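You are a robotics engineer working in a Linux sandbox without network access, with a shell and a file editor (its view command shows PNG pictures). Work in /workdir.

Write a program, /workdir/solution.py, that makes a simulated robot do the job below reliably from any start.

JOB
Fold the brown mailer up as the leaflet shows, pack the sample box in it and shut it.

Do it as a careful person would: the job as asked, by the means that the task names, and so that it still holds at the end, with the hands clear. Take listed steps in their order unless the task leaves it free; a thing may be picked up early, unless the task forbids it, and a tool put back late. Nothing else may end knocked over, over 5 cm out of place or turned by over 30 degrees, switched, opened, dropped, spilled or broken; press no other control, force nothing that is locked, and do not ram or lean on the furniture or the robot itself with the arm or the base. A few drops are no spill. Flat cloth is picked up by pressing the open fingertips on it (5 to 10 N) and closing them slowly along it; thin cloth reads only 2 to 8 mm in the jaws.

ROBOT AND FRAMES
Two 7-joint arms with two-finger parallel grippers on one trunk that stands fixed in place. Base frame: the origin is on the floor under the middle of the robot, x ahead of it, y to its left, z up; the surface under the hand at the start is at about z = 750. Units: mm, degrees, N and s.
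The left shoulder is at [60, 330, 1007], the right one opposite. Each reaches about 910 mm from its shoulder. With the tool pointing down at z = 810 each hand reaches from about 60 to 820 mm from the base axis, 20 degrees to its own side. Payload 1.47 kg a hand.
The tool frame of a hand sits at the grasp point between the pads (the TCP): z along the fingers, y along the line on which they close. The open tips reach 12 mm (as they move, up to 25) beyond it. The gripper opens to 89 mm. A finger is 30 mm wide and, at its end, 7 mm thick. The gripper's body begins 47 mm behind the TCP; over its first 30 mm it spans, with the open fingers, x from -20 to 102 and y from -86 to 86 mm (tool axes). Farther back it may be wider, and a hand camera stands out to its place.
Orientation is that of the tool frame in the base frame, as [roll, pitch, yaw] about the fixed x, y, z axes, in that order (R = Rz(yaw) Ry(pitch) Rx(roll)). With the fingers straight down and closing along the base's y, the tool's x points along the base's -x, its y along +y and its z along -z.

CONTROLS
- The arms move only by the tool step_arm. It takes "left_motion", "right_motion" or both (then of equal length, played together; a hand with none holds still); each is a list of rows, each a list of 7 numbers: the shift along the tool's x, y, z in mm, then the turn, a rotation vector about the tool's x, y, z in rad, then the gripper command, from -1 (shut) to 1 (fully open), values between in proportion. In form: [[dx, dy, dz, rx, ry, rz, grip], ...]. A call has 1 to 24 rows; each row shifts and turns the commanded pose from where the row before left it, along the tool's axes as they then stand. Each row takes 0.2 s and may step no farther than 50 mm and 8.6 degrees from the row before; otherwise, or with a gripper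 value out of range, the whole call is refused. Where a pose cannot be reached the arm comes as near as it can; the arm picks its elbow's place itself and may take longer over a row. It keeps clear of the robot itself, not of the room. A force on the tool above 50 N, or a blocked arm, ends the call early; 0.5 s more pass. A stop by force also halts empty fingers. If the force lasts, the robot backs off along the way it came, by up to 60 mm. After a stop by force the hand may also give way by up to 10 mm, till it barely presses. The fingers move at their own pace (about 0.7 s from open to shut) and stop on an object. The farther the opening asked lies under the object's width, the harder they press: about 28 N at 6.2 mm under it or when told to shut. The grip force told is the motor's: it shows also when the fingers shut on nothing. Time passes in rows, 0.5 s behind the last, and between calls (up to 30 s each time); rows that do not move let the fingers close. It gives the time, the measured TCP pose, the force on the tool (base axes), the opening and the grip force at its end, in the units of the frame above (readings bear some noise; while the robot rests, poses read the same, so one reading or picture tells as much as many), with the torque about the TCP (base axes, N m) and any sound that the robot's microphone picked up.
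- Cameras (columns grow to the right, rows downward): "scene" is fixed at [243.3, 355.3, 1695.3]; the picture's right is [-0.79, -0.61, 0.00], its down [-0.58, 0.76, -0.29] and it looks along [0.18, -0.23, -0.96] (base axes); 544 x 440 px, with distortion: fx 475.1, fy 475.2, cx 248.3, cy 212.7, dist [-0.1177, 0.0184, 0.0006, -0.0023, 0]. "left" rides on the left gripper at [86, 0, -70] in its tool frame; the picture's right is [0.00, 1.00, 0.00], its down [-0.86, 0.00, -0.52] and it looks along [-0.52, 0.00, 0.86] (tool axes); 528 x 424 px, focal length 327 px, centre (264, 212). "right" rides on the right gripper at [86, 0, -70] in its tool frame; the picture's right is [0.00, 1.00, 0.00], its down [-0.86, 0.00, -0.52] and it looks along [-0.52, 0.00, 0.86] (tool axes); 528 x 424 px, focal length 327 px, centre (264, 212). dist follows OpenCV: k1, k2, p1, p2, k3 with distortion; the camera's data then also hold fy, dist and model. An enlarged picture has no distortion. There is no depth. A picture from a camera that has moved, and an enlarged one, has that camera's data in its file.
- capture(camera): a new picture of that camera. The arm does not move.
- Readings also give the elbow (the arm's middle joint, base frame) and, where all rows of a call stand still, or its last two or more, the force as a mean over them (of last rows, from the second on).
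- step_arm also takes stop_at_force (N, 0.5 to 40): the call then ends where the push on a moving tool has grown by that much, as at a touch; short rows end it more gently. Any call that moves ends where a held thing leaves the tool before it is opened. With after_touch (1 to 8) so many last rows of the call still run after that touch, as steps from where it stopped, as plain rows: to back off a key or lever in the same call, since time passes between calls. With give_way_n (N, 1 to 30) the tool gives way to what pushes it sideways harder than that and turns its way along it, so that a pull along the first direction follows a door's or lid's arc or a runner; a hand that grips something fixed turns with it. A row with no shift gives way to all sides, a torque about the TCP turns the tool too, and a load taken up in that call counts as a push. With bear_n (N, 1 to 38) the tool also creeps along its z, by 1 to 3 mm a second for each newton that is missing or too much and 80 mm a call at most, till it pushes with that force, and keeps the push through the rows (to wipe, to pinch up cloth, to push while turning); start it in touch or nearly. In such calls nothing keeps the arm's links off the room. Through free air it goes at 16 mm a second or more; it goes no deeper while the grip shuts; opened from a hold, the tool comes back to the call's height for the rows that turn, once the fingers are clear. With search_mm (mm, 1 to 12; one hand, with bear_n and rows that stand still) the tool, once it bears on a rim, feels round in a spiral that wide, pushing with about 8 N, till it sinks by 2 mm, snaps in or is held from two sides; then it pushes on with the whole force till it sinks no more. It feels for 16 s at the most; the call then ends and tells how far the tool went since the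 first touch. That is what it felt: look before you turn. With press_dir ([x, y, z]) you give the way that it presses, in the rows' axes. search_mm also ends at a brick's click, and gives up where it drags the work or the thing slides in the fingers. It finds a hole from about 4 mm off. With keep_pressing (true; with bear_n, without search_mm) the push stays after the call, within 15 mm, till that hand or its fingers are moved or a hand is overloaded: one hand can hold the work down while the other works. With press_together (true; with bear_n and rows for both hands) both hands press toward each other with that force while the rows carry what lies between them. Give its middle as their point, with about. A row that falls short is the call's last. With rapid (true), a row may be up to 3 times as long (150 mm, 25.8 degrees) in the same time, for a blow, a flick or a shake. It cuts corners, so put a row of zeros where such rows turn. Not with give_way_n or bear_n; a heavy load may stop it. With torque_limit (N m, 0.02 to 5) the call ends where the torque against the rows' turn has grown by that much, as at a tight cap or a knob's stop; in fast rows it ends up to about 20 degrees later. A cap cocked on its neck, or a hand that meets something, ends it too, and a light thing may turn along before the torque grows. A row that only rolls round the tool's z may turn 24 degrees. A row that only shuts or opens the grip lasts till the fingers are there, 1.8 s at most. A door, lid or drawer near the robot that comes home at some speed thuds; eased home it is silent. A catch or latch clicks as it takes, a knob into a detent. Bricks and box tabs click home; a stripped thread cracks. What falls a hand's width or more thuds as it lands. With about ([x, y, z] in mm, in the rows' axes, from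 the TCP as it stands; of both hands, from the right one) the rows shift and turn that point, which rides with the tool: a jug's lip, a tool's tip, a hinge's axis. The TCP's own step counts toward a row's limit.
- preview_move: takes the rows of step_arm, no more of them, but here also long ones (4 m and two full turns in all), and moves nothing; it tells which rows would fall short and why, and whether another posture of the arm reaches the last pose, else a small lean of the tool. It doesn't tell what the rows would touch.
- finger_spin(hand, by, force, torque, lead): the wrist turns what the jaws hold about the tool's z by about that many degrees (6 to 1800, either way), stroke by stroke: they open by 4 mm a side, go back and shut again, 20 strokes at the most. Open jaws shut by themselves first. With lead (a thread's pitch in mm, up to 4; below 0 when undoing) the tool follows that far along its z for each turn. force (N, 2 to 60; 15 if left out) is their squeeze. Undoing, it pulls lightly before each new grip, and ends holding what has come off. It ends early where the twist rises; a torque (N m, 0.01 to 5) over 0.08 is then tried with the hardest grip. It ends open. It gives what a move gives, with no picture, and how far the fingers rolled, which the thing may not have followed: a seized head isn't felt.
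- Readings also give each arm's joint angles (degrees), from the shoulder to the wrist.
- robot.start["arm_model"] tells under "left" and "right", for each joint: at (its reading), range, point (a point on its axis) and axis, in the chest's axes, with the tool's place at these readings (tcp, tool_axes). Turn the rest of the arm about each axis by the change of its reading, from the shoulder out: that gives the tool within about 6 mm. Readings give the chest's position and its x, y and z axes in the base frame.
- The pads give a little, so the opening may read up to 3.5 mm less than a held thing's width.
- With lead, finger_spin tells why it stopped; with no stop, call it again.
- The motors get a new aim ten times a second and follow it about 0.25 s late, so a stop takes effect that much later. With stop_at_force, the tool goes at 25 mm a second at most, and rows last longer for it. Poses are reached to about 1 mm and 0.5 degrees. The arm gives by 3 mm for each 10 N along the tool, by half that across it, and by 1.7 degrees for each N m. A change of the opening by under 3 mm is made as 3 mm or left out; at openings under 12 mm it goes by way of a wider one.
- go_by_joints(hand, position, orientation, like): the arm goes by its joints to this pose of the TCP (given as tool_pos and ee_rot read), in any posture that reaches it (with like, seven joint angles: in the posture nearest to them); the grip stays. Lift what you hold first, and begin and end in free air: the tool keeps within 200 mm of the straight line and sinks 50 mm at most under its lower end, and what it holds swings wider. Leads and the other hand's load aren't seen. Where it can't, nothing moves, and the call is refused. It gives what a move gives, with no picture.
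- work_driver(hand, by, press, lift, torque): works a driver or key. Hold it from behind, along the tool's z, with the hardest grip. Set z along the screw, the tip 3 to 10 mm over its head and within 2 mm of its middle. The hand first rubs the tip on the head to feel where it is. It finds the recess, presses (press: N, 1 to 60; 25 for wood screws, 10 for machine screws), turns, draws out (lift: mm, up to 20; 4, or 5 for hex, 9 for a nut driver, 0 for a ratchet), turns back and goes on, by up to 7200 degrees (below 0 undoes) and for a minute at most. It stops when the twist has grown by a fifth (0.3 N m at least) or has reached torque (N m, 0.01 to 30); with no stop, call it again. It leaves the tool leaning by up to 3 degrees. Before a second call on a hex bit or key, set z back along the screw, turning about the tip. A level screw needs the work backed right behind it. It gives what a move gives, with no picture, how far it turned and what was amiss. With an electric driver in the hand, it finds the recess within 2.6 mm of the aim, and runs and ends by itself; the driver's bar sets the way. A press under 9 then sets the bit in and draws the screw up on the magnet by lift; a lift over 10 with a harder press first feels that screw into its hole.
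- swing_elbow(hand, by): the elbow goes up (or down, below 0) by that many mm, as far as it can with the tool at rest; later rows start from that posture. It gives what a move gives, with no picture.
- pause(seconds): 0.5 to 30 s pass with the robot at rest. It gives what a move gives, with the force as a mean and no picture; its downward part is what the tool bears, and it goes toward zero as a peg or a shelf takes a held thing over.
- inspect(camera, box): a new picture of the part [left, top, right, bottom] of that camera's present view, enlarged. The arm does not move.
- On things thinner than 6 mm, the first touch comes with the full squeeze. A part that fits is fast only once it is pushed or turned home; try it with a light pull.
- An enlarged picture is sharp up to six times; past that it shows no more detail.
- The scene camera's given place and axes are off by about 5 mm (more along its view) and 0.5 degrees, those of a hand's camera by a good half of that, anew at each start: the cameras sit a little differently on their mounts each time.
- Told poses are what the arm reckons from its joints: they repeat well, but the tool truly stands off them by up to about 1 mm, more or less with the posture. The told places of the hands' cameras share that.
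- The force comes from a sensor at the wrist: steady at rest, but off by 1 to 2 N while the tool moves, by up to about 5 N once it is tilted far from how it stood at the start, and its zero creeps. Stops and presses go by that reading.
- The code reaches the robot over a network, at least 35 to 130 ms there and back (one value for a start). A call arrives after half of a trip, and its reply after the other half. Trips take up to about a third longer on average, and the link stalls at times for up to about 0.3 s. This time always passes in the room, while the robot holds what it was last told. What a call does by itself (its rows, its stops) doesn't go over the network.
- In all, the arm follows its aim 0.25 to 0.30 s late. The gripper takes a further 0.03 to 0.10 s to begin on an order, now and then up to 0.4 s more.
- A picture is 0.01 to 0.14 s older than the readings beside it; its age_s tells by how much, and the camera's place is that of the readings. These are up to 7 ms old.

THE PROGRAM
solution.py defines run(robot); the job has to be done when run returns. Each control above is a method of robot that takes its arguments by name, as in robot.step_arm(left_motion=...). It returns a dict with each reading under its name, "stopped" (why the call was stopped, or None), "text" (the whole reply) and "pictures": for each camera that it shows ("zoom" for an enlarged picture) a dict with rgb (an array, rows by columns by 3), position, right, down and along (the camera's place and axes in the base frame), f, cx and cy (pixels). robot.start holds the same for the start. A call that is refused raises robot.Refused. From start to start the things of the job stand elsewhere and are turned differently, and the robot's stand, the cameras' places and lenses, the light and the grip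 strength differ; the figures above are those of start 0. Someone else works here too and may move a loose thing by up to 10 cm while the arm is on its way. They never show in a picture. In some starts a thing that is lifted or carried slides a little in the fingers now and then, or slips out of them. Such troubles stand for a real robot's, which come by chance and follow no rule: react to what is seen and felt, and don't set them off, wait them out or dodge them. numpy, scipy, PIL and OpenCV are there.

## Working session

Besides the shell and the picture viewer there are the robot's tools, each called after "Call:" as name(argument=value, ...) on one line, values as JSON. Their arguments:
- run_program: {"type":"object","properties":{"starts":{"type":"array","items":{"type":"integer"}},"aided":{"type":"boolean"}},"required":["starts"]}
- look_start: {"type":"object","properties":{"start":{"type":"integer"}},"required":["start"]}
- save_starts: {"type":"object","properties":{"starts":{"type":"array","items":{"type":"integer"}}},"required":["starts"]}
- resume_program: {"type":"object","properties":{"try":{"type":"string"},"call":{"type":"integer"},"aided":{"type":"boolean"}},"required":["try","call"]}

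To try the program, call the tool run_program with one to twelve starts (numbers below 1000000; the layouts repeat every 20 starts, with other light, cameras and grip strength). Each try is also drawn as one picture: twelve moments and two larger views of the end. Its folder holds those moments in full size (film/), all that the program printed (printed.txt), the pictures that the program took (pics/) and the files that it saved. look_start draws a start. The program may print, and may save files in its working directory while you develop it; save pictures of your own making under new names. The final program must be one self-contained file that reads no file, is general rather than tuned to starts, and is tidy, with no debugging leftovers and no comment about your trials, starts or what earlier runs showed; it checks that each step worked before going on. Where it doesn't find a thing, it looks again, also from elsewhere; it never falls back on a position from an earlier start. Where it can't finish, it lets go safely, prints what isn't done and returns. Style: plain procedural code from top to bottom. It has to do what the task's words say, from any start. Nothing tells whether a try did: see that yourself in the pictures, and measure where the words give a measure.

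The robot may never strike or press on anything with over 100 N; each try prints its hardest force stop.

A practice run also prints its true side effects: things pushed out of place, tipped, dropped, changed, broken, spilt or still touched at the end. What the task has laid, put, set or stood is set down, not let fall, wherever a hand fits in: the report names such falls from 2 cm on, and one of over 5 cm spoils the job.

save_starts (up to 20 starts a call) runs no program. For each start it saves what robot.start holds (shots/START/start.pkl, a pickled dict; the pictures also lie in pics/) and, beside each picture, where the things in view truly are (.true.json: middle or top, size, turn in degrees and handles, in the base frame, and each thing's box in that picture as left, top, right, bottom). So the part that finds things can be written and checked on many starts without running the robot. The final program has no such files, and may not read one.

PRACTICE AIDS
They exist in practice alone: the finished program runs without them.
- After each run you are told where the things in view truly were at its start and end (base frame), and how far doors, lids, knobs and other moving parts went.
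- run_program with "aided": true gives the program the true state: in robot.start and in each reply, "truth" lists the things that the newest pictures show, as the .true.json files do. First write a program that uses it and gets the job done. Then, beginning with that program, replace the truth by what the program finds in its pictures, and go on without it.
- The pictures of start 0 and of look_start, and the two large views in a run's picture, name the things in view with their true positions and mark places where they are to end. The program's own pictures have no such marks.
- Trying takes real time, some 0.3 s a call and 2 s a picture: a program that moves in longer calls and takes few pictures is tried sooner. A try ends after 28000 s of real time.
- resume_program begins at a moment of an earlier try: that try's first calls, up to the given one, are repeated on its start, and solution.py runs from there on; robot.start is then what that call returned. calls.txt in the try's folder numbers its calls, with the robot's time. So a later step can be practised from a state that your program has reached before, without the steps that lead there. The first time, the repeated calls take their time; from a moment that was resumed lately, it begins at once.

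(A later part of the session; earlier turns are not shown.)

```bash
cd /workdir; cat src/a_core.py; cat dev/aid.py; cat dev/mk; cat dev/l
```

```text
import re

import cv2
import numpy as np
from scipy.optimize import least_squares
from scipy.spatial.transform import Rotation

HAND = {1: "left", -1: "right"}
CARD = 2.8
robot = None
arm_model = {}
last = {}      # the newest readings
aim = {}       # side -> commanded (position, rotation, opening)
holding = {}   # side -> (force at rest, force to press with), while that hand holds the mailer down
mailer = {}    # the middle of its base (x, y, z), its yaw, the angle of each crease, and each hand camera's six errors


class Trouble(Exception):
    """A step that did not work."""


# ---------------------------------------------------------------- geometry

def vec(*values):
    return np.array(values, float)


def unit(v):
    return v / np.linalg.norm(v)


def cos(degrees):
    return np.cos(np.radians(degrees))


def sin(degrees):
    return np.sin(np.radians(degrees))


def turn(axis, degrees):
    return Rotation.from_euler(axis, degrees, degrees=True).as_matrix()


def wrap(degrees):
    return (degrees + 180) % 360 - 180


def tip(opening):
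    """How far the fingertips stand beyond the TCP."""
    return np.sqrt(55 ** 2 - (opening / 2 - 8.9) ** 2) - 30.04


def leaning(forward, left, camera=180):
    """A tool that points down, its body leaning by these angles, its camera at this bearing."""
    z = -unit(vec(sin(forward) / cos(forward), sin(left) / cos(left), 1))
    x = vec(cos(camera), sin(camera), 0)
    x = unit(x - z * (x @ z))
    return np.column_stack([x, np.cross(z, x), z])


def placed(point, rotation, opening, x=0.0, y=0.0):
    """The waypoint that brings the spot (x, y) of the fingertips' plane to a point of the base frame."""
    return point - rotation @ vec(x, y, tip(opening)), rotation, opening


def origin():
    return vec(mailer["x"], mailer["y"], mailer["z"])


def on_mailer(point, rotation, opening, x=0.0, y=0.0):
    """As placed, with point and rotation in the mailer's frame."""
    frame = turn("z", mailer["yaw"])
    return placed(origin() + frame @ np.asarray(point, float), frame @ rotation, opening, x, y)


def in_mailer(point):
    return turn("z", mailer["yaw"]).T @ (point - origin())


# ---------------------------------------------------------------- moving

def noted(reply):
    if "left_tool_pos" in reply:
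        last.clear()
        last.update(reply)
    return reply


def measured(side):
    hand = HAND[side]
    return vec(*last[hand + "_tool_pos"]), Rotation.from_euler("xyz", last[hand + "_ee_rot"], degrees=True).as_matrix()


def fingertip(side, x=0.0, y=0.0):
    position, rotation = measured(side)
    return position + rotation @ vec(x, y, tip(aim[side][2]))


def force(side):
    return vec(*last.get(HAND[side] + "_mean force", last[HAND[side] + "_wrist_force"]))


def width(side):
    return last[HAND[side] + "_width"]


def resync(side):
    aim[side] = (*measured(side), aim[side][2])


def wait(seconds):
    for _ in range(int(np.ceil(seconds / 30))):
        noted(robot.pause(seconds=min(seconds, 30)))


def split(start, waypoints, mm, degrees):
    """Poses, one for each row, that lead through the waypoints."""
    poses = []
    for end in waypoints:
        swing = Rotation.from_matrix(start[1].T @ end[1]).as_rotvec()
        count = int(np.ceil(max(np.linalg.norm(end[0] - start[0]) / mm, np.degrees(np.linalg.norm(swing)) / degrees, 1) - 1e-6))
        for part in np.arange(1, count + 1) / count:
            poses.append((start[0] + part * (end[0] - start[0]),
                          start[1] @ Rotation.from_rotvec(part * swing).as_matrix(),
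                          start[2] + part * (end[2] - start[2])))
        start = end
    return poses


def rows(start, poses):
    result = []
    for pose in poses:
        shift = start[1].T @ (pose[0] - start[0])
        swing = Rotation.from_matrix(start[1].T @ pose[1]).as_rotvec()
        result.append([float(value) for value in (*shift, *swing, np.clip(pose[2] / 44.35 - 1, -1, 1))])
        start = pose
    return result


def go(side, *waypoints, mm=30, degrees=8, rest=0, **options):
    """Move one hand through the waypoints. Tells whether it stopped at the force that the options ask for."""
    poses = split(aim[side], waypoints, mm, degrees)
    poses += poses[-1:] * rest
    while poses:
        reply = noted(robot.step_arm(**{HAND[side] + "_motion": rows(aim[side], poses[:24])}, **options))
        stopped = reply["stopped"]
        if not stopped and "out of reach" not in reply["text"]:
            aim[side] = poses[:24][-1]
            poses = poses[24:]
            continue
        row = re.search(r"row (\d+)", stopped or reply["text"])
        done = min(int(row.group(1)), len(poses)) if row else 1
        aim[side] = (*measured(side), poses[done - 1][2])
        trace("stop", stopped or [l for l in reply["text"].split("\n") if "out of reach" in l])
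        if not stopped:
            raise Trouble(f"the {HAND[side]} hand cannot reach its pose")
        if "as much as was asked" not in stopped and "left the tool" not in stopped:
            raise Trouble(f"the {HAND[side]} hand ran into something")
        if -side in holding:    # any stop makes the other hand give way
            wait(1)
            press(-side)
        if "as much as was asked" in stopped:
            return True
        poses = split(aim[side], poses[done:done + 1], mm, degrees) + poses[done + 1:]
    return False


def go_together(poses):
    """Move both hands through their poses, one for each row."""
    for first in range(0, len(poses[1]), 24):
        reply = noted(robot.step_arm(**{HAND[side] + "_motion": rows(aim[side], poses[side][first:first + 24]) for side in HAND}))
        if reply["stopped"] or "out of reach" in reply["text"]:
            trace("stop", reply["stopped"] or [l for l in reply["text"].split("\n") if "out of reach" in l])
            for side in HAND:
                resync(side)
            raise Trouble("the hands cannot move together")
        aim.update({side: poses[side][first:first + 24][-1] for side in HAND})


def shifted(side, shift, opening=None):
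    position, rotation, now = aim[side]
    return position + np.asarray(shift, float), rotation, now if opening is None else opening


def insist(side, waypoint):
    """Go to a waypoint against a springy load, making up for what the arm gives."""
    at_rest = force(side)
    go(side, waypoint, mm=6, rest=2)
    for _ in range(4):
        missing = waypoint[0] - measured(side)[0]
        if np.linalg.norm(missing) < 1 or np.linalg.norm(force(side) - at_rest) > 20:
            return
        go(side, shifted(side, missing), mm=3, rest=2)


def set_opening(side, opening):
    go(side, shifted(side, (0, 0, 0), opening), rest=3)


def kinematics(side, joints):
    """The tool's position and rotation at these joint angles, and how they change with each angle."""
    model = arm_model[HAND[side]]
    shift, rotation, points, axes = vec(*last["chest position"]), np.array(last["chest axes"]).T, [], []
    for point, axis, change in zip(np.array(model["point"]), np.array(model["axis"]), np.radians(joints - model["at"])):
        points.append(shift + rotation @ point)
        axes.append(rotation @ axis)
        step = cv2.Rodrigues(axis * change)[0]
        shift, rotation = shift + rotation @ (point - step @ point), rotation @ step
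    position = shift + rotation @ model["tcp"]
    rates = np.hstack([np.cross(axes, position - points) / 1000, axes]).T
    return position, rotation @ np.array(model["tool_axes"]).T, rates


def solve(side, joints, pose, tries):
    """The joint angles next to the given ones that reach a pose, or None."""
    for _ in range(tries):
        position, rotation, rates = kinematics(side, joints)
        error = np.r_[(pose[0] - position) / 1000, Rotation.from_matrix(pose[1] @ rotation.T).as_rotvec()]
        if np.abs(error).max() < 1e-3:
            return joints
        step = np.degrees(rates.T @ np.linalg.solve(rates @ rates.T + 1e-4 * np.eye(6), error))
        joints = joints + step * min(1, 20 / np.abs(step).max())
    return None


def posture_for(side, path):
    """The cost and the joint angles of the posture from which the arm follows a path most easily."""
    low, high = np.array(arm_model[HAND[side]]["range"]).T
    poses = split(path[0], path[1:], 40, 10)
    best = np.inf, None
    bearing = np.degrees(np.arctan2(330 - side * path[0][0][1], path[0][0][0]))
    for swivel in (0, 20, 40, 60, 80, 100):
        first = solve(side, vec(bearing + swivel, -15 - swivel / 2, -swivel, 120, -swivel / 2, 70, -90), path[0], 60)
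        if first is None:
            continue
        first[6] = wrap(first[6])
        track = [first]
        for pose in poses:
            track.append(solve(side, track[-1], pose, 8))
            if track[-1] is None:
                break
        else:
            margin = min((track - low).min(), (high - track).min())
            cost = 3 * max(20 - margin, 0) + 0.1 * np.abs(np.diff(track, axis=0)).sum() + 0.2 * abs(swivel - 40)
            if margin > 0 and cost < best[0]:
                best = cost, first
    return best


def overhead(waypoint):
    """The same pose, higher than anything of the job."""
    position, rotation, opening = waypoint
    return vec(*position[:2], max(position[2], mailer["z"] + 285)), rotation, opening


def travel(side, *path):
    """Go by the joints, high above the table, to the start of a path, in a posture that suits all of the path."""
    position, rotation, opening = overhead(path[0])
    _, posture = posture_for(side, [overhead(path[0]), *path])
    if posture is None:
        raise Trouble(f"the {HAND[side]} hand cannot reach its work")
    if aim[side][0][2] < position[2] - 5:
        go(side, overhead(aim[side]), mm=45)
    angles = Rotation.from_matrix(rotation).as_euler("xyz", degrees=True)
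    if np.linalg.norm(position - aim[side][0]) > 1 or not np.allclose(rotation, aim[side][1], atol=0.01):
        try:
            noted(robot.go_by_joints(hand=HAND[side], position=position.tolist(), orientation=angles.tolist(), like=posture.tolist()))
        except robot.Refused as refusal:
            raise Trouble(f"the {HAND[side]} hand finds no way to its work: {refusal}")
    aim[side] = position, rotation, aim[side][2]
    if opening != aim[side][2]:
        set_opening(side, opening)


def touch_down(side, depth=10):
    """Lower the hand till it feels the surface."""
    if not go(side, shifted(side, (0, 0, -depth)), mm=0.5, stop_at_force=3):
        raise Trouble(f"the {HAND[side]} hand finds no surface under it")


def press(side):
    """Bring a holding hand to its force."""
    at_rest, wanted = holding[side]
    for _ in range(12):
        felt = force(side) - at_rest
        step = (felt - vec(0, 0, wanted)) / vec(2.2, 2.2, 3.6)
        if np.abs(step).max() < 1.1 and felt[2] > 0.75 * wanted:
            return
        touching = felt[2] > 1.5
        go(side, shifted(side, step if touching else (0, 0, step[2])), mm=2 if touching else 0.8, rest=2)
    raise Trouble(f"the {HAND[side]} hand cannot hold the mailer down")


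def hold(side, u, v, forward, outward, newtons=26, height=CARD):
    """Hold the mailer down with shut fingers."""
    rotation = leaning(forward, side * outward)
    spot = lambda z: on_mailer((u, v, height + z), rotation, 0, 15 * np.sign(-forward), 7 * side)
    travel(side, spot(25), spot(0))
    go(side, spot(25))
    go(side, spot(3), mm=8, rest=2)
    holding[side] = force(side), newtons
    press(side)


def let_go(side):
    holding.pop(side, None)
    go(side, shifted(side, (0, 0, 12)), mm=4)
    go(side, shifted(side, (0, 0, 100)))


def recover(trouble):
    """Tell what went wrong and draw the hands back, the working one first."""
    print("Trouble:", trouble)
    trace("recover", trouble)
    for side in sorted(HAND, key=lambda side: side in holding):
        holding.pop(side, None)
        if aim[side][0][2] < mailer["z"] + 250:
            try:
                if last[HAND[side] + "_gripper_force"] > 5 and width(side) > 2:
                    set_opening(side, min(width(side) + 15, 88))
                go(side, shifted(side, -25 * aim[side][1][:, 2]), mm=5)
                go(side, shifted(side, -70 * aim[side][1][:, 2]), mm=15)
            except Trouble as further:
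                print("Trouble:", further)
import builtins
np.set_printoptions(precision=1,suppress=True,linewidth=200)
TRUTH={}
SHORT={'front wall':'F','back wall':'B','lid':'Lid','tuck flap':'T'}
for s_,c_ in (('left','l'),('right','r')):
    for n_,k_ in (('outer wall','O'),('wall top','W'),('inner wall','I'),('front ear','FE'),('back ear','BE'),('wing','G')): SHORT[s_+' '+n_]=c_+k_
FRESH=[]
_noted=noted
def noted(reply):
    if reply.get('truth'):
        FRESH[:]=[t['name'].replace('brown mailer ','').replace('lid wing','wing') for t in reply['truth']]
        for t in reply['truth']: TRUTH[t['name'].replace('brown mailer ','').replace('lid wing','wing')]=t
    for l in reply.get('text','').split('\n'):
        if l and not l.startswith(('time_s','left_','right_','chest','left joints allow','right joints allow','stopped','stops so far','taken','picture','truth','scene','left','right','zoom')): log('   ~',l[:150])
    if 'left_joint angles' in reply:
        with open('joints.txt','a') as f: builtins.print(reply['time_s'],*[' '.join('%.0f'%x for x in reply[h+k])+' |' for h in ('left','right') for k in ('_tool_pos','_joint angles','_elbow')],file=f)
    return _noted(reply)
def log(*a):
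    with open('log.txt','a') as f: builtins.print(*[round(float(x),1) if isinstance(x,(float,np.floating)) else x for x in a],file=f)
SHOW=set()
def trace(*a):
    if a[0]=='stop':
        if 'as much as was asked' not in str(a[1]): log('  !',str(a[1])[:170])
        return
    t=TRUTH.get('brown mailer'); s=''
    if t:
        d=in_mailer(vec(*t['centre']))
        s=f"d{d[0]:.0f},{d[1]:.0f},{d[2]-1:.0f},{wrap(t['yaw']+90-mailer['yaw']):.0f}{' tilt%d'%t['tilt'] if t['tilt'] else ''}|"+' '.join(f"{v}={TRUTH[k]['now']:.0f}" for k,v in SHORT.items() if k in FRESH and abs(TRUTH[k]['now'])>=1 and (not SHOW or v in SHOW))
    f=' '.join(HAND[h][0].upper()+','.join('%.1f'%x for x in force(h)) for h in (1,-1) if np.linalg.norm(force(h))>.8)
    log('%.0fs'%last['time_s'],*a,s+'|'+f)
def true_pose():
    t=TRUTH['brown mailer']; mailer.update(x=t['centre'][0],y=t['centre'][1],z=750,yaw=wrap(t['yaw']+90)); mailer.update({k:TRUTH[k]['now'] for k in PANELS if k in TRUTH})
def snap(cam): return noted(robot.capture(camera=cam))['pictures'][cam]
def begin(r):
    global robot
    robot=r; noted(r.start); mailer.update(dict.fromkeys(PANELS,0.0),x=420,y=0,z=750,yaw=0)
    import pickle; arm_model.update(r.start.get('arm_model') or pickle.load(open('/workdir/shots/10/start.pkl','rb'))['arm_model'])
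    if 'left_tool_pos' not in r.start: wait(.5)
    for s in (1,-1): aim[s]=(*measured(s), 0 if width(s)<2 else width(s))
KEPT=[0]
def keep(views,expected=None):
    import pickle
    KEPT[0]+=1
    with open('look%02d.pkl'%KEPT[0],'wb') as f: pickle.dump(dict(views=[{k:v for k,v in w.items() if k in('rgb','position','right','down','along','f','cx','cy','side')} for w in views],expected=expected,mailer=dict(mailer),truth=dict(TRUTH),fresh=list(FRESH),time=last['time_s']),f)
def compare(count):
    t=TRUTH.get('brown mailer'); s=''
    if t:
        d=in_mailer(vec(*t['centre'])); s=f"d{d[0]:.1f},{d[1]:.1f},{d[2]-1:.1f},{wrap(t['yaw']+90-mailer['yaw']):.1f} "
    log('%.0fs look%02d'%(last['time_s'],KEPT[0]),count,s+' '.join(f"{v}={mailer[k]:.0f}"+(f"/{TRUTH[k]['now']:.0f}" if k in FRESH else '') for k,v in SHORT.items() if abs(mailer[k])>2.5 or k in FRESH and abs(TRUTH[k]['now'])>2.5))
#!/bin/bash
# usage: dev/mk < body-of-run   (builds a dev solution.py)
cd /workdir; { cat src/a_core.py src/b_*.py src/c_*.py src/d_*.py 2>/dev/null; cat dev/aid.py; echo "def run(r):"; echo "    begin(r)"; echo "    try:"; sed 's/^/        /'; echo "    except Trouble as e: log('TROUBLE',e); trace('end')"; } > solution.py; python -m py_compile solution.py
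#!/bin/bash
cd /workdir; d=$(ls -d runs/* | tail -1); echo $d; tail -5 $d/printed.txt | cut -c1-200; grep -v "stopped: stopped in row.*as much as was asked" $d/log.txt | cut -c1-${1:-200}
```

```bash
cd /workdir; cat src/b_see.py
```

```text
# ---------------------------------------------------------------- the mailer's shape

def list_panels():
    """name -> (parent, a point of its crease, the axis that it folds up about, the corners of its two faces)."""
    mirrored = lambda outline, side=-1: [(u, side * v) for u, v in outline]
    whole = lambda half: half + mirrored(half)
    ear = [(3.3, 94.5), (3.3, 143.7), (7.3, 147.7), (35.5, 147.7), (49.5, 123), (51, 94.5)]
    panels = {"base": (None, (0, 0), (0, 0), whole([(-56.5, 98), (56.5, 98)])),
              "front wall": ("base", (-56.5, 0), (0, 1), whole([(-109.7, 95.5), (-56.5, 95.5)])),
              "back wall": ("base", (56.5, 0), (0, -1), whole([(56.5, 95.5), (110, 95.5)])),
              "lid": ("back wall", (110, 0), (0, -1), whole([(110, 88), (219.5, 88)])),
              "tuck flap": ("lid", (219.5, 0), (0, -1), whole([(219.5, 82.8), (245, 82.8), (260, 76), (266.7, 60)]))}
    for side, hand in HAND.items():
        for name, parent, crease, outline in (
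                ("front ear", "front wall", 94.5, [(-56.5 - u, v) for u, v in ear]),
                ("back ear", "back wall", 94.5, [(56.5 + u, v) for u, v in ear]),
                ("outer wall", "base", 98, [(u, v) for u in (-58.2, 58.2) for v in (98, 151.5)]),
                ("wall top", hand + " outer wall", 151.5, [(u, v) for u in (-54.2, 54.2) for v in (151.5, 158)]),
                ("inner wall", hand + " wall top", 158, [(-54, 158), (54, 158), (-51, 209.7), (51, 209.7), (-41, 212.7), (41, 212.7)]),
                ("wing", "lid", 87, [(112.5, 87), (114, 93), (124, 109), (137, 120), (159, 131.3), (198, 131.3), (213, 87)])):
            panels[f"{hand} {name}"] = parent, (0, side * crease), (side, 0), mirrored(outline, side)
    return {name: (parent, vec(*crease, CARD / 2), vec(*axis, 0), np.array([(u, v, z) for u, v in outline for z in (0, CARD)]))
            for name, (parent, crease, axis, outline) in panels.items()}


PANELS = list_panels()
PANEL_ENDS = np.cumsum([len(panel[3]) for panel in PANELS.values()])


def corners(state):
    """Where the corners of all panels are in the base frame."""
    frames, points = {None: (vec(state["x"], state["y"], state["z"]), turn("z", state["yaw"]))}, []
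    for name, (parent, crease, axis, outline) in PANELS.items():
        shift, rotation = frames[parent]
        fold = cv2.Rodrigues(axis * np.radians(state[name]))[0]
        frames[name] = shift + rotation @ (crease - fold @ crease), rotation @ fold
        points.append(frames[name][0] + outline @ frames[name][1].T)
    return np.vstack(points)


# ---------------------------------------------------------------- seeing

def picture(side):
    """A hand camera's picture, its pixels sorted by colour."""
    view = dict(noted(robot.capture(camera=HAND[side]))["pictures"][HAND[side]], side=side)
    return sorted_by_colour(view)


def sorted_by_colour(view):
    red, green, blue = cv2.split(cv2.GaussianBlur(view["rgb"].astype(np.float32), (0, 0), 0.8))
    total = red + green + blue + 1
    view["warmth"] = red - blue
    view["card"] = (red - blue > 0.095 * total) & (red - blue > 16)
    view["blue"] = (blue - green > 0.07 * total) & (blue - green > 18)
    view["table"] = (green - red > 0.025 * total) & (green - red > 6) & ~view["blue"]
    view["dark"] = (total < 150) & ~view["card"] & ~view["table"] & ~view["blue"]
    view["white"] = ~(view["card"] | view["blue"] | view["table"]) & (total > 400)
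    return view


def project(view, points, state):
    """The columns and rows at which a view shows points, allowing for how its camera sits on the mount."""
    error = vec(*[state.get((view["side"], axis), 0) for axis in range(6)])
    axes = np.column_stack([view["right"], view["down"], view["along"]])
    local = ((points - view["position"]) @ axes - error[:3]) @ cv2.Rodrigues(np.radians(error[3:]))[0]
    return local[..., :2] / np.maximum(local[..., 2:], 1) * view["f"] + vec(view["cx"], view["cy"]) - 0.5


def sampled(image, pixels):
    pixels = pixels.astype(np.float32)
    return cv2.remap(image.astype(np.float32), pixels[..., 0], pixels[..., 1], cv2.INTER_LINEAR)


def silhouette(view, pixels):
    """The picture's area that the panels cover, and the numbers of the corners round each panel."""
    mask, rims = np.zeros(view["card"].shape, np.uint8), []
    for numbers in np.split(np.arange(len(pixels)), PANEL_ENDS[:-1]):
        rims.append(numbers[cv2.convexHull(pixels[numbers].astype(np.float32), returnPoints=False)[:, 0]])
        cv2.fillConvexPoly(mask, np.round(pixels[rims[-1]] * 16).astype(np.int32), 1, shift=4)
    return mask, rims


def overlap(views, state):
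    """How many more card pixels than others lie where the mailer would be in this state."""
    points, count = corners(state), 0
    for view in views:
        mask = silhouette(view, project(view, points, state))[0] > 0
        count += 2 * np.count_nonzero(mask & view["card"]) - np.count_nonzero(mask & ~view["dark"])
    return count


def search(views, creases):
    """Roughly match the mailer's place and these creases to the pictures; in doubt keep what is expected."""
    expected = dict(mailer)
    doubt = lambda state: sum(abs(state[name] - expected[name]) for name in creases)
    merit = lambda state: overlap(views, state) - 2 * doubt(state)
    for step in (16, 8, 4):
        for _ in range(12):
            nearby = [{**mailer, key: mailer[key] + sign * size} for key, size in (("x", step), ("y", step), ("yaw", step / 3)) for sign in (-1, 1)]
            best = max([mailer, *nearby], key=merit)
            if best is mailer:
                break
            mailer.update(best)
        for name in creases:
            angles = range(-48, 130, 8) if step > 4 else mailer[name] + vec(-6, -3, 3, 6)
            mailer.update(max([mailer, *[{**mailer, name: angle} for angle in angles]], key=merit))


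def edge_marks(view, reach):
    """Spots on the mailer's expected outline (two corners, the part between them, the normal) and the edges next to them."""
    pixels = project(view, corners(mailer), mailer)
    mask, rims = silhouette(view, pixels)
    spots = [(first, second, part) for rim in rims for first, second in zip(rim, np.roll(rim, -1))
             for length in [np.linalg.norm(pixels[second] - pixels[first])] for part in np.arange(3, min(length, 600) - 2.5, 4) / length]
    first, second, part = [np.array(column) for column in zip(*spots)]
    along = pixels[second] - pixels[first]
    spot = pixels[first] + part[:, None] * along
    normal = along[:, ::-1] * vec(1, -1) / np.linalg.norm(along, axis=1)[:, None]
    offsets = np.arange(-reach, reach + 0.1, 0.25)
    line = spot[:, None] + offsets[:, None] * normal[:, None]
    beside = lambda image, shift: sampled(image, line + shift * normal[:, None])
    drop = beside(view["warmth"], -1) - beside(view["warmth"], 1)
    drop *= (beside(view["card"], -2.5) > 0.5) & (beside(view["table"] | view["white"], 2.5) > 0.5)
    best = np.argmax(drop * (1 - 0.4 * np.abs(offsets) / reach), axis=1)
    outer = sampled(mask, spot[:, None] + vec(2, 4)[:, None] * normal[:, None]).max(axis=1) < 0.5
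    keep = outer & (drop.max(axis=1) > 12) & (np.abs(offsets[best]) < reach)
    return first[keep], second[keep], part[keep, None], normal[keep], line[np.arange(len(best)), best][keep]


def adjust(views, spreads):
    """Fit the values named in spreads to the edges in the pictures. Tells how many edge spots then agree."""
    expected, spread = vec(*[mailer.get(key, 0) for key in spreads]), vec(*spreads.values())

    def errors(values):
        state = {**mailer, **dict(zip(spreads, values))}
        points, result = corners(state), [(values - expected) / spread]
        for view, (first, second, part, normal, edge) in zip(views, marks):
            pixels = project(view, points, state)
            result.append((((1 - part) * pixels[first] + part * pixels[second] - edge) * normal).sum(axis=1))
        return np.concatenate(result)

    values = expected
    for reach in (12, 8, 5, 3, 3):
        marks = [edge_marks(view, reach) for view in views]
        values = least_squares(errors, values, loss="cauchy", f_scale=reach / 4, max_nfev=8).x
        mailer.update(zip(spreads, values))
    return np.count_nonzero(np.abs(errors(values)[len(values):]) < 1)


MAP = np.stack(np.meshgrid(np.arange(0, 1000, 4.0), np.arange(-800, 800, 4.0), indexing="ij"), axis=-1)


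def mapped(views, colour, height=0):
    """Which cells of the map show a colour, on a level above the table."""
    points = np.dstack([MAP, np.full(MAP.shape[:2], mailer["z"] + height)])
    return np.any([sampled(view[colour], project(view, points, mailer)) > 0.5 for view in views], axis=0)


def find_blank(views):
    """Find the flat blank anywhere on the table."""
    evidence = np.where(mapped(views, "table"), -1, mapped(views, "card")).astype(np.float32)
    best = -np.inf, None
    for yaw in range(-180, 180, 4):
        cells = corners({**mailer, "x": 320, "y": 320, "yaw": yaw})[:, 1::-1] / 4
        inside = np.zeros((161, 161), np.float32)
        for outline in np.split(np.round(cells).astype(np.int32), PANEL_ENDS[:-1]):
            cv2.fillConvexPoly(inside, cv2.convexHull(outline), 1)
        pattern = 2 * inside - cv2.dilate(inside, np.ones((17, 17)))
        match = cv2.filter2D(evidence, -1, pattern / np.abs(pattern).sum(), borderType=cv2.BORDER_CONSTANT)
        if match.max() > best[0]:
            best = match.max(), dict(zip("xy", MAP.reshape(-1, 2)[match.argmax()]), yaw=yaw)
    trace("blank", *best)
    if best[0] < 0.6:
        return False
    mailer.update(best[1])
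    return adjust(views, {"x": 10, "y": 10, "yaw": 5}) > 100


def find_sample(views, near=None, floor=0):
    """The middle and the bearing of the blue and white sample box, or None."""
    found = []
    for view in views:
        blue = mapped([view], "blue", floor + 16)
        count, labels = cv2.connectedComponents((blue | mapped([view], "white", floor + 16)).astype(np.uint8))
        for label in range(1, count):
            cells = MAP[labels == label].astype(np.float32)
            if len(cells) < 250 or not 0.05 < blue[labels == label].mean() < 0.85:
                continue
            middle, (length, depth), bearing = cv2.minAreaRect(cells)
            if length < depth:
                length, depth, bearing = depth, length, bearing + 90
            if 100 < length < 140 and 42 < depth < 80 and (near is None or np.linalg.norm(middle - near) < 150):
                found.append((length + 2 * depth, vec(*middle), bearing))
    trace("samples", found)
    return min(found, key=lambda option: option[0])[1:] if found else None


def looking(eye, target, bearing):
    """The waypoint from which a hand's camera looks at a target, the picture's top toward this bearing."""
    along = unit(target - eye)
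    up = vec(cos(bearing), sin(bearing), 0)
    up = unit(up - along * (up @ along))
    x, z = unit(0.86 * up - 0.52 * along), unit(0.52 * up + 0.86 * along)
    rotation = np.column_stack([x, np.cross(z, x), z])
    return eye - rotation @ vec(86, 0, -70), rotation, 88


def survey(attempt=0):
    """Pictures of the whole table; each further attempt is from other places."""
    ahead, aside = ((0, 0), (110, 60), (0, 170))[attempt % 3]
    for side in sorted(HAND, key=lambda side: -side * aim[side][0][1]):
        y = side * (210 + aside)
        travel(side, looking(vec(250 + ahead, y, mailer["z"] + 480), vec(420 + ahead, y, mailer["z"]), 180 + 15 * side))
    wait(0.5)
    return [picture(side) for side in HAND]


def stand_back(side, attempt=0):
    """Bring a hand to where it is out of the way and sees the mailer."""
    eye = origin() + vec(-130, 230 * side, 380) + attempt * vec(50, 20 * side, 30)
    travel(side, looking(eye, origin() + vec(25, 0, 40), 180 + 20 * side))


def calibrate():
    """Find how the hand cameras sit on their mounts, by looking at the flat blank from several sides."""
    middle, views = origin() + vec(45, 0, 0), []
    stand_back(1)
    stand_back(-1)
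    for side in HAND:
        for eye, bearing in ((vec(0, 230 * side, 390), 90 * side), (vec(-30, 40 * side, 430), -90 * side)):
            travel(side, looking(middle + eye, middle, bearing))
            wait(0.5)
            views.append(picture(side))
        stand_back(side)
        wait(0.5)
        views.append(picture(side))
    mounts = {(side, axis): 3 if axis < 3 else 0.4 for side in HAND for axis in range(6)}
    keep(views)
    if adjust(views, {"x": 10, "y": 10, "yaw": 5, **mounts}) < 400:
        raise Trouble("the pictures of the blank do not agree")
    adjust(views[2::3], mounts)
    trace("calibrated", vec(*[mailer[key] for key in mounts]))


def look(expected=None):
    """Find the mailer's place and its creases anew, given the angles that some creases should have now."""
    expected = expected or {}
    before = {**mailer, **expected}
    for attempt in range(3):
        for side in HAND:
            stand_back(side, attempt)
        wait(0.5)
        views = [picture(side) for side in HAND]
        keep(views, expected)
        mailer.update(before)
        search(views, expected)
        count = adjust(views, {"x": 10, "y": 10, "yaw": 5, **{name: 10 if name in expected else 2 for name in list(PANELS)[1:]}})
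        compare(count)
        if count > 80:
            return views
        mailer.update(before)
    raise Trouble("the mailer is not to be seen")
```

```bash
cd /workdir; cat src/b_tplace.py
```

```text
# ---------------------------------------------------------------- the sample box

def locate_sample():
    for attempt in range(3):
        views = survey(attempt)
        sample = find_sample(views)
        if sample:
            return sample, views
    raise Trouble("the sample box is not to be found")


def carry_sample(sample, way):
    """Take the sample box up and set it down at the end of a way, given as spots for its underside and bearings."""
    held = lambda point, bearing, opening=44: placed(point + vec(0, 0, 10), leaning(0, 0, bearing), opening)
    at = lambda height, opening: held(vec(*sample[0], mailer["z"] + height), (sample[1] + 20) % 180 - 20, opening)
    path = [held(*station) for station in way]
    travel(-1, at(150, 85), at(0, 85), *path)
    go(-1, at(130, 85), rest=3)
    sample = find_sample([picture(-1)], sample[0])
    if not sample:
        raise Trouble("the sample box has gone")
    go(-1, at(130, 85), at(30, 85))
    if go(-1, at(0, 85), mm=5, rest=1, stop_at_force=6):
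        raise Trouble("a finger came down on the sample box")
    go(-1, at(0, 44), mm=2, rest=5)
    for waypoint in [at(15, 44), *path]:
        if not 47 < width(-1) < 55:
            break
        go(-1, waypoint, mm=15, degrees=5, rest=1)
    trace("carried", width(-1))
    if not 47 < width(-1) < 55:
        raise Trouble("the sample box is not in the fingers")
    touch_down(-1, 30)
    trace("set down", fingertip(-1))
    set_opening(-1, 62)
    go(-1, shifted(-1, (0, 0, 70)), mm=10)


def park_sample():
    """Set the sample box aside, out of the way of the blank and the hands."""
    for _ in range(5):
        sample, views = locate_sample()
        if sample[0][1] < -385:
            return
        free = mapped(views, "table") | (np.linalg.norm(MAP - sample[0], axis=-1) < 85)
        free = cv2.erode(cv2.medianBlur(free.astype(np.uint8), 5), np.ones((39, 33))) > 0
        spots = MAP[free & (MAP[..., 1] < -405)]
        if not len(spots):
            raise Trouble("there is no room to set the sample box aside")
        spot = spots[np.argmin(np.linalg.norm(spots - vec(400, -410), axis=1))]
        try:
            carry_sample(sample, [(vec(*spot, mailer["z"] + 12), 90)])
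        except Trouble as trouble:
            recover(trouble)
    raise Trouble("the sample box could not be set aside")


# ---------------------------------------------------------------- bringing the blank in front of the robot

SIDE_NOOK, LID_NOOK = vec(73.2, 154.7), vec(234.5, 89.8)
TURNING_POINT = vec(45, 0, 0)


def in_nook(nook, place, camera, height, gap=(1.2, 1.2)):
    """Shut fingers in a corner of the blank's outline, its turning point at place (x, y, yaw)."""
    spot = vec(*(nook + np.sign(nook) * gap), height) - TURNING_POINT
    return placed(vec(*place[:2], mailer["z"]) + turn("z", place[2]) @ spot, leaning(0, 0, place[2] + camera), 0)


def room_ahead(views, right, left):
    """How far ahead the table is clear between these two values of y."""
    taken = mapped(views, "white") & (MAP[..., 1] > right) & (MAP[..., 1] < left) & (MAP[..., 0] > mailer["x"] + 100)
    return MAP[taken.sum(axis=1) > 4, 0, 0].min(initial=1000)


def plan_stroke(start, turning_x, goal_x, table_edge):
    """Two corners and a way by which both hands bring the blank as near as they can to its place."""
    pairs = [(SIDE_NOOK * (-1, side), other * (1, -side)) for side in HAND for other in (SIDE_NOOK, LID_NOOK)]
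    options = []
    for left, right in pairs + [pair[::-1] for pair in pairs]:
        line = wrap(start[2] + np.degrees(np.arctan2(*(left - right)[::-1])))
        if 30 < line < 150:
            for part in (1, 0.6, 0.3):
                yaw = start[2] + part * np.clip(-start[2], 35 - line, 145 - line)
                options.append((abs(yaw) + abs(line - 90) / 100 + 2 * (left[0] + right[0] > 1), yaw, {1: left, -1: right}))
    for _, yaw, nooks in sorted(options, key=lambda option: option[0]):
        stations = [start, vec(min(start[0], turning_x), *start[1:]), vec(turning_x, 0, yaw), vec(goal_x if abs(yaw) < 5 else turning_x, 0, yaw)]
        places = [first + part * (second - first) for first, second in zip(stations, stations[1:])
                  for part in np.linspace(0, 1, 2 + int(np.linalg.norm((second - first) * (1, 1, 4)) / 10))]
        cameras = {}
        for side, nook in nooks.items():
            costs = {camera: posture_for(side, [overhead(path[0]), *path, overhead(path[-1])])[0] for camera in (0, 180)
                     for path in [[in_nook(nook, place, camera, 0) for place in places[::4] + places[-1:]]]}
            if min(costs.values()) < np.inf and in_nook(nook, start, 0, 0, (16, 16))[0][0] > table_edge + 5:
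                cameras[side] = min(costs, key=costs.get)
        if len(cameras) == 2:
            return nooks, cameras, places
    raise Trouble("the hands cannot reach round the blank")


def slide_blank(nooks, cameras, places):
    """Cage the blank loosely between the fingers of both hands and slide it along."""
    heights = {}
    spot = lambda side, place, height, *gap: in_nook(nooks[side], place, cameras[side], height, *gap)
    for side in sorted(HAND, key=lambda side: side * (aim[side][0][1] - spot(side, places[0], 0)[0][1])):
        travel(side, *[spot(side, place, 0) for place in places[::4] + places[-1:]])
    for side in HAND:
        go(side, spot(side, places[0], 40, (16, 16)))
        go(side, spot(side, places[0], 7, (16, 16)), mm=10, rest=1)
        touch_down(side, 16)
        heights[side] = fingertip(side)[2] - mailer["z"] + 1
        go(side, spot(side, places[0], heights[side], (16, 16)), rest=1)
    trace("landed", vec(*heights.values()))
    if abs(heights[1] - heights[-1]) > 2:
        raise Trouble("a finger came down on the blank")
    gaps = [(16, v) for v in np.linspace(16, 1.2, 5)] + [(u, 1.2) for u in np.linspace(16, 1.2, 5)]
    go_together({side: [spot(side, places[0], heights[side], gap) for gap in gaps] for side in HAND})
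    trace("caged")
    go_together({side: [spot(side, place, heights[side]) for place in places + places[-1:] * 2] for side in HAND})
    trace("slid")
    go_together({side: [spot(side, places[-1], height, (5, 5)) for height in (heights[side], 10, 30, 60, 100)] for side in HAND})
    mailer["z"] += np.mean(list(heights.values())) - 1


def place_blank():
    """Bring the blank squarely in front of the robot, its lid pointing away."""
    misses = 0
    for _ in range(9):
        views = survey(misses)
        keep(views)
        if not find_blank(views):
            misses += 1
            continue
        compare(0)
        table_edge = MAP[mapped(views, "table").sum(axis=1) > 30, 0, 0].min()
        goal_x = max(min(420, room_ahead(views, -150, 150) - 285), table_edge + 135)
        turning_x = min(goal_x + 45, room_ahead(views, min(mailer["y"], 0) - 150, max(mailer["y"], 0) + 150) - 240)
        trace("plan", table_edge, goal_x, turning_x, vec(mailer["x"], mailer["y"], mailer["yaw"]))
        if abs(mailer["x"] - goal_x) < 10 and abs(mailer["y"]) < 25 and abs(mailer["yaw"]) < 5:
            return
        start = vec(*(origin() + turn("z", mailer["yaw"]) @ TURNING_POINT)[:2], wrap(mailer["yaw"]))
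        try:
            slide_blank(*plan_stroke(start, turning_x, goal_x + 45, table_edge))
        except Trouble as trouble:
            recover(trouble)
    raise Trouble("the blank could not be brought in front of the robot")
```

```bash
cd /workdir; cat src/c_fold.py
```

```text
# ---------------------------------------------------------------- folding

def ready(side, opening=0):
    """Stand clear, beside and above the mailer."""
    travel(side, overhead((vec(380, 380 * side, 0), leaning(0, 0, 180 + 40 * side), opening)))


def edge_pose(flap, lead, lift, out, height, lean):
    """Both fingers' narrow sides at a flap's edge, one of them `lead` ahead of the other and `lift` above it."""
    outward = vec(cos(flap["bearing"]), sin(flap["bearing"]), 0)
    along = np.cross(vec(0, 0, 1), outward)
    span = flap["opening"] + 7
    across = unit(along * np.sqrt(span ** 2 - lead ** 2 - lift ** 2) - outward * lead + vec(0, 0, lift))
    z = -outward * sin(lean) - vec(0, 0, cos(lean))
    z = unit(z - across * (z @ across))
    x = np.cross(across, z)
    x *= np.sign(x @ vec(cos(flap["camera"]), sin(flap["camera"]), 0))
    point = outward * (flap["hinge"] + out) + along * flap["aside"] + vec(0, 0, flap["table"] + height)
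    return on_mailer(point, np.column_stack([x, np.cross(z, x), z]), flap["opening"], -15 * np.sign(x @ outward))


def on_arc(flap, angle, radius, lean, below=0.0):
    """The fingers' tips on a flap's outer face, this far from its crease, when it stands at this angle."""
    out = radius * cos(angle) + CARD / 2 * sin(angle) - below * sin(lean)
    height = radius * sin(angle) + CARD / 2 * (1 - cos(angle)) - below * cos(lean)
    return edge_pose(flap, 0, 0, out, height, lean)


def get_under(side, flap, holder, rest_of_path=()):
    """Get the fingers under a flat flap: one lifts its edge by friction, the other takes it over from lower down."""
    edge, bite = flap["length"], flap["bite"]
    outward = vec(cos(flap["bearing"]), sin(flap["bearing"]), 0)
    flap["table"] = 0.0
    travel(side, edge_pose(flap, 3, -1, edge + 9, 4, -2), *rest_of_path)
    go(side, edge_pose(flap, 3, -1, edge + 9, 25, -2))
    go(side, edge_pose(flap, 3, -1, edge + 9, 4, -2), mm=10, rest=2)
    touch_down(side)
    hold(-side, *holder)
    x = -15 * np.sign(aim[side][1][:, 0] @ turn("z", mailer["yaw"]) @ outward)
    flap["table"] = in_mailer(fingertip(side, x))[2] - 0.7
    at_rest = force(side)
    go(side, edge_pose(flap, 3, -1, edge + 1.5 - bite, 0.5, -2), mm=2, rest=2)
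    found = in_mailer(fingertip(side, x)) @ outward - 1.2 - flap["hinge"] - edge
    trace("push", flap["table"], found, force(side) - at_rest)
    go(side, edge_pose(flap, 3, 7, edge + 1 - bite, 4.5, -2),
       edge_pose(flap, -2.5, 7, edge + 1 - bite, 4.5, -2),
       edge_pose(flap, -2.5, 0, edge + 1 - bite, 1, -2),
       edge_pose(flap, 0, 0, edge - bite, 1, -2), mm=2, degrees=3, rest=2)
    trace("under", force(side) - at_rest)


def crease_back_wall():
    """Break the back wall's crease by raising the base, so that the lid afterwards stands off the table."""
    flap = dict(bearing=180, hinge=-56.5, length=166.2, aside=50, opening=60, camera=180, bite=6.0)
    get_under(-1, flap, (98, 45, 15, 20))
    for angle, radius in ((4, 161), (8, 162), (15, 163), (25, 165), (35, 166), (45, 166)):
        go(-1, on_arc(flap, angle, radius, -2, min(angle, 10)), mm=8, rest=2)
        trace(angle)
    for angle in (35, 25, 15):
        go(-1, on_arc(flap, angle, 166, -2, 12), mm=8, rest=2)
        trace(angle)
    go(-1, shifted(-1, (-15, 0, 0)), shifted(-1, (-15, 0, 100)))
    let_go(1)
    trace("creased")


def fold_front_wall():
    flap = dict(bearing=180, hinge=56.5, length=53.2, aside=50, opening=60, camera=180, bite=6.5)
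    get_under(-1, flap, (22, 45, 0, 30))
    go(-1, *[on_arc(flap, angle, radius, -2, 6) for angle, radius in ((15, 47), (25, 46), (35, 46), (50, 47), (70, 49))], mm=6, rest=2)
    trace("70")
    go(-1, *[on_arc(flap, angle, 44, 0) for angle in range(90, 141, 10)], mm=8, rest=2)
    insist(-1, on_arc(flap, 155, 44, 0))
    wait(25)
    trace("over")
    go(-1, *[on_arc(flap, angle, 44, 0) for angle in range(150, 79, -10)], mm=8)
    go(-1, shifted(-1, (-10, 0, 0)), shifted(-1, (-10, 0, 100)))
    trace("front")


def against(point, normal, rotation, opening=0):
    """The fingertips' foremost corner on a face of the mailer, given by a point and its outward normal."""
    local = rotation.T @ normal
    return on_mailer(point, rotation, opening, -15 * np.sign(local[0]), -(opening / 2 + 7) * np.sign(local[1]))


def behind_lid(angle, radius, v, forward, left):
    normal = vec(sin(angle), 0, -cos(angle))
    point = vec(56.5, v, CARD / 2) + radius * vec(cos(angle), 0, sin(angle)) + CARD / 2 * normal
    return against(point, normal, leaning(forward, left))


def fold_back_wall():
    hold(1, -15, 45, -15, 30)
    outside = behind_lid(4, 186, -125, 0, -50)
    travel(-1, outside, *[behind_lid(*k) for k in ((45, 178, -62, 0, -55), (90, 180, -55, 15, -50), (120, 110, -35, 25, -22), (153, 44, -30, 15, 0))])
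    go(-1, outside, mm=25)
    for key in ((4, 186, -68, 0, -50), (20, 182, -66, 0, -52), (45, 178, -62, 0, -55), (70, 180, -58, 5, -55), (90, 180, -55, 15, -50), (70, 180, -58, 5, -55), (40, 178, -62, 0, -55)):
        go(-1, behind_lid(*key), mm=15)
    trace("swap")
    let_go(1)
    hold(1, 0, 180, 0, 15)
    for key in ((70, 180, -58, 5, -55), (90, 180, -55, 15, -50), (105, 160, -45, 25, -38), (120, 110, -35, 25, -22), (132, 44, -30, 24, -10), (140, 44, -30, 15, 0)):
        go(-1, behind_lid(*key), mm=15)
    insist(-1, behind_lid(153, 44, -30, 15, 0))
    wait(25)
    trace("held")
    for key in ((140, 44, -30, 15, 0), (132, 44, -30, 24, -10), (120, 110, -35, 25, -22), (105, 160, -45, 25, -38), (90, 180, -55, 15, -50), (70, 190, -58, 5, -55)):
        go(-1, behind_lid(*key), mm=15)
    go(-1, shifted(-1, (0, -60, 30)))
    trace("back")


def behind_ear(side, end, angle, radius, forward, outward, hinge=(57.5, 94.5, 6)):
    """Shut fingers, low down, on the outer face of an ear (end: -1 front, 1 back) that is folded by this angle."""
    normal = vec(end * cos(angle), side * sin(angle), 0)
    point = vec(hinge[0] * end, hinge[1] * side, 0) + radius * vec(-end * sin(angle), side * cos(angle), 0) + CARD / 2 * normal
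    position, rotation, opening = against(point, normal, leaning(forward, side * outward))
    lowest = min((position + rotation @ vec(x, y, tip(0)))[2] for x in (-15, 15) for y in (-7, 7))
    return position + vec(0, 0, mailer["z"] + hinge[2] - lowest), rotation, opening


def fold_ear(side, end):
    if end > 0:
        keys = ((-45, 45, 0, 42), (0, 40, 0, 40), (50, 40, -12, 35), (75, 40, -20, 25), (90, 40, -24, 18), (125, 40, -22, 8), (162, 42, -22, 0))
    else:
        keys = ((-50, 42, -5, 10), (0, 40, -5, 10), (45, 42, -5, 10), (75, 48, 0, 10), (105, 28, 0, 5), (125, 33, 0, 0), (140, 40, 0, 0), (162, 42, 2, 0))
    path = [behind_ear(side, end, *key) for key in keys]
    back_off = lambda pose: (pose[0] - pose[1][:, 2] * 110, pose[1], 0)
    travel(side, back_off(path[0]), *path)
    go(side, back_off(path[0]))
    go(side, path[0], mm=20)
    go(side, *path[1:], mm=8, rest=2)
    trace("ear in")
    wait(10)
    go(side, *path[-2:2:-1], mm=8)
    go(side, back_off(path[3]), mm=20)
    trace("ear")


def straighten_walls():
    """Ease the front and the back wall upright again."""
    front = [on_mailer((u, -40, 35), leaning(0, 0), 0, -15) for u in (-85, -56)]
    back = [behind_lid(angle, 185, -40, 0, -10) for angle in (66, 80, 97)]
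    for path in (front, back):
        travel(-1, *path)
        go(-1, path[0])
        go(-1, *path[1:], mm=8, rest=3)
        trace("nudge")
        go(-1, *path[-2::-1], mm=8)
        trace("nudged")


def over_side(side, angle, radius, lean):
    """Shut fingers on the inner wall, bent over the upright outer wall by this angle."""
    normal = vec(0, side * cos(angle), sin(angle))
    point = vec(-20, 96 * side, 57) + radius * vec(0, -side * sin(angle), cos(angle)) + 3 * normal
    return against(point + vec(7, 0, 0), normal + vec(-1e-3, 0, 0), leaning(0, side * lean, -90 * side))


def astride(side, v, z, lean, opening):
    """Open fingers across a side wall, the outer one's tip at (v, z)."""
    return on_mailer((-18, side * v, z), leaning(0, side * lean), opening, 0, side * opening / 2)


def raise_side(side):
    flap = dict(bearing=90 * side, hinge=98, length=114.7, aside=0, opening=53, camera=-90 * side, bite=4.0)
    flap['table']=0; get_under(side, flap, (-32, -15 * side, -3, 20), [on_arc(flap, 30, 113, 38), over_side(side, 30, 48, 30), over_side(side, 110, 36, 32)])
    for key in ((4, 111, 0, 7), (8, 112, 15, 10), (15, 113, 30, 12), (30, 113, 38, 15), (50, 100, 38, 0)):
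        go(side, on_arc(flap, *key[:2], *key[2:]), mm=5, degrees=4)
    flap.update(opening=0, aside=20 * side)
    for key in ((65, 85, 35), (80, 80, 30), (92, 85, 30)):
        go(side, on_arc(flap, *key), mm=8)
    go(side, *[over_side(side, *key) for key in ((5, 46, 30), (30, 48, 30), (55, 48, 30), (70, 24, 32), (90, 34, 32), (110, 36, 32))], mm=8, rest=2)
    trace("prefold")
    wait(15)
    go(side, *[over_side(side, *key) for key in ((90, 34, 32), (70, 24, 32), (55, 48, 30), (30, 48, 30), (0, 48, 30))], mm=8)
    go(side, shifted(side, (0, 50 * side, 10)), mm=8)
    trace("raised")


def lock_side(side):
    keys = ((128, 25, 55, 85), (100, 32, 55, 80), (100, 35, 45, 60), (100, 32, 30, 48), (100, 25, 15, 42), (100, 14, 5, 36), (100, 8, 0, 30))
    path = [astride(side, *key) for key in keys]
    start = path[0][0] - path[0][1][:, 2] * 70, *path[0][1:]
    travel(side, start, *path)
    go(side, start)
    go(side, path[0], mm=15)
    go(side, *path[1:], mm=5, degrees=4, rest=2)
    trace("rolled", width(side))
    for key in ((100, 12, 0, 24), (100, 16, 0, 20), (100, 20, 0, 16), (99.5, 24, 0, 12)):
        go(side, astride(side, *key), mm=1.5)
        trace(key, width(side))
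    go(side, astride(side, 95, 24, 0, 0), mm=1.5, rest=3)
    trace("pinched", width(side))
    go(side, astride(side, 110, 24, 0, 30), rest=3)
    trace("open")
    top = lambda z: on_mailer((-18, 94.7 * side, z), leaning(0, 0), 0)
    go(side, astride(side, 110, 70, 0, 30), mm=15)
    go(side, top(70), rest=3)
    go(side, top(59), mm=4)
    go(side, top(48), mm=1, rest=2)
    trace("top")
    go(side, top(70), mm=4)


def push_forward(distance):
    """Push the mailer away from the robot by its front edge."""
    spot = lambda u, z: on_mailer((u, -10, z), leaning(0, 0), 88, -15)
    go(-1, spot(-120, 120))
    go(-1, spot(-120, 20), mm=20)
    go(-1, spot(-120, 1.2), mm=8, rest=2)
    go(-1, spot(-109.7 + distance, 1.2), mm=10, rest=2)
    go(-1, spot(-120 + distance, 3), spot(-120 + distance, 100), mm=15)
```

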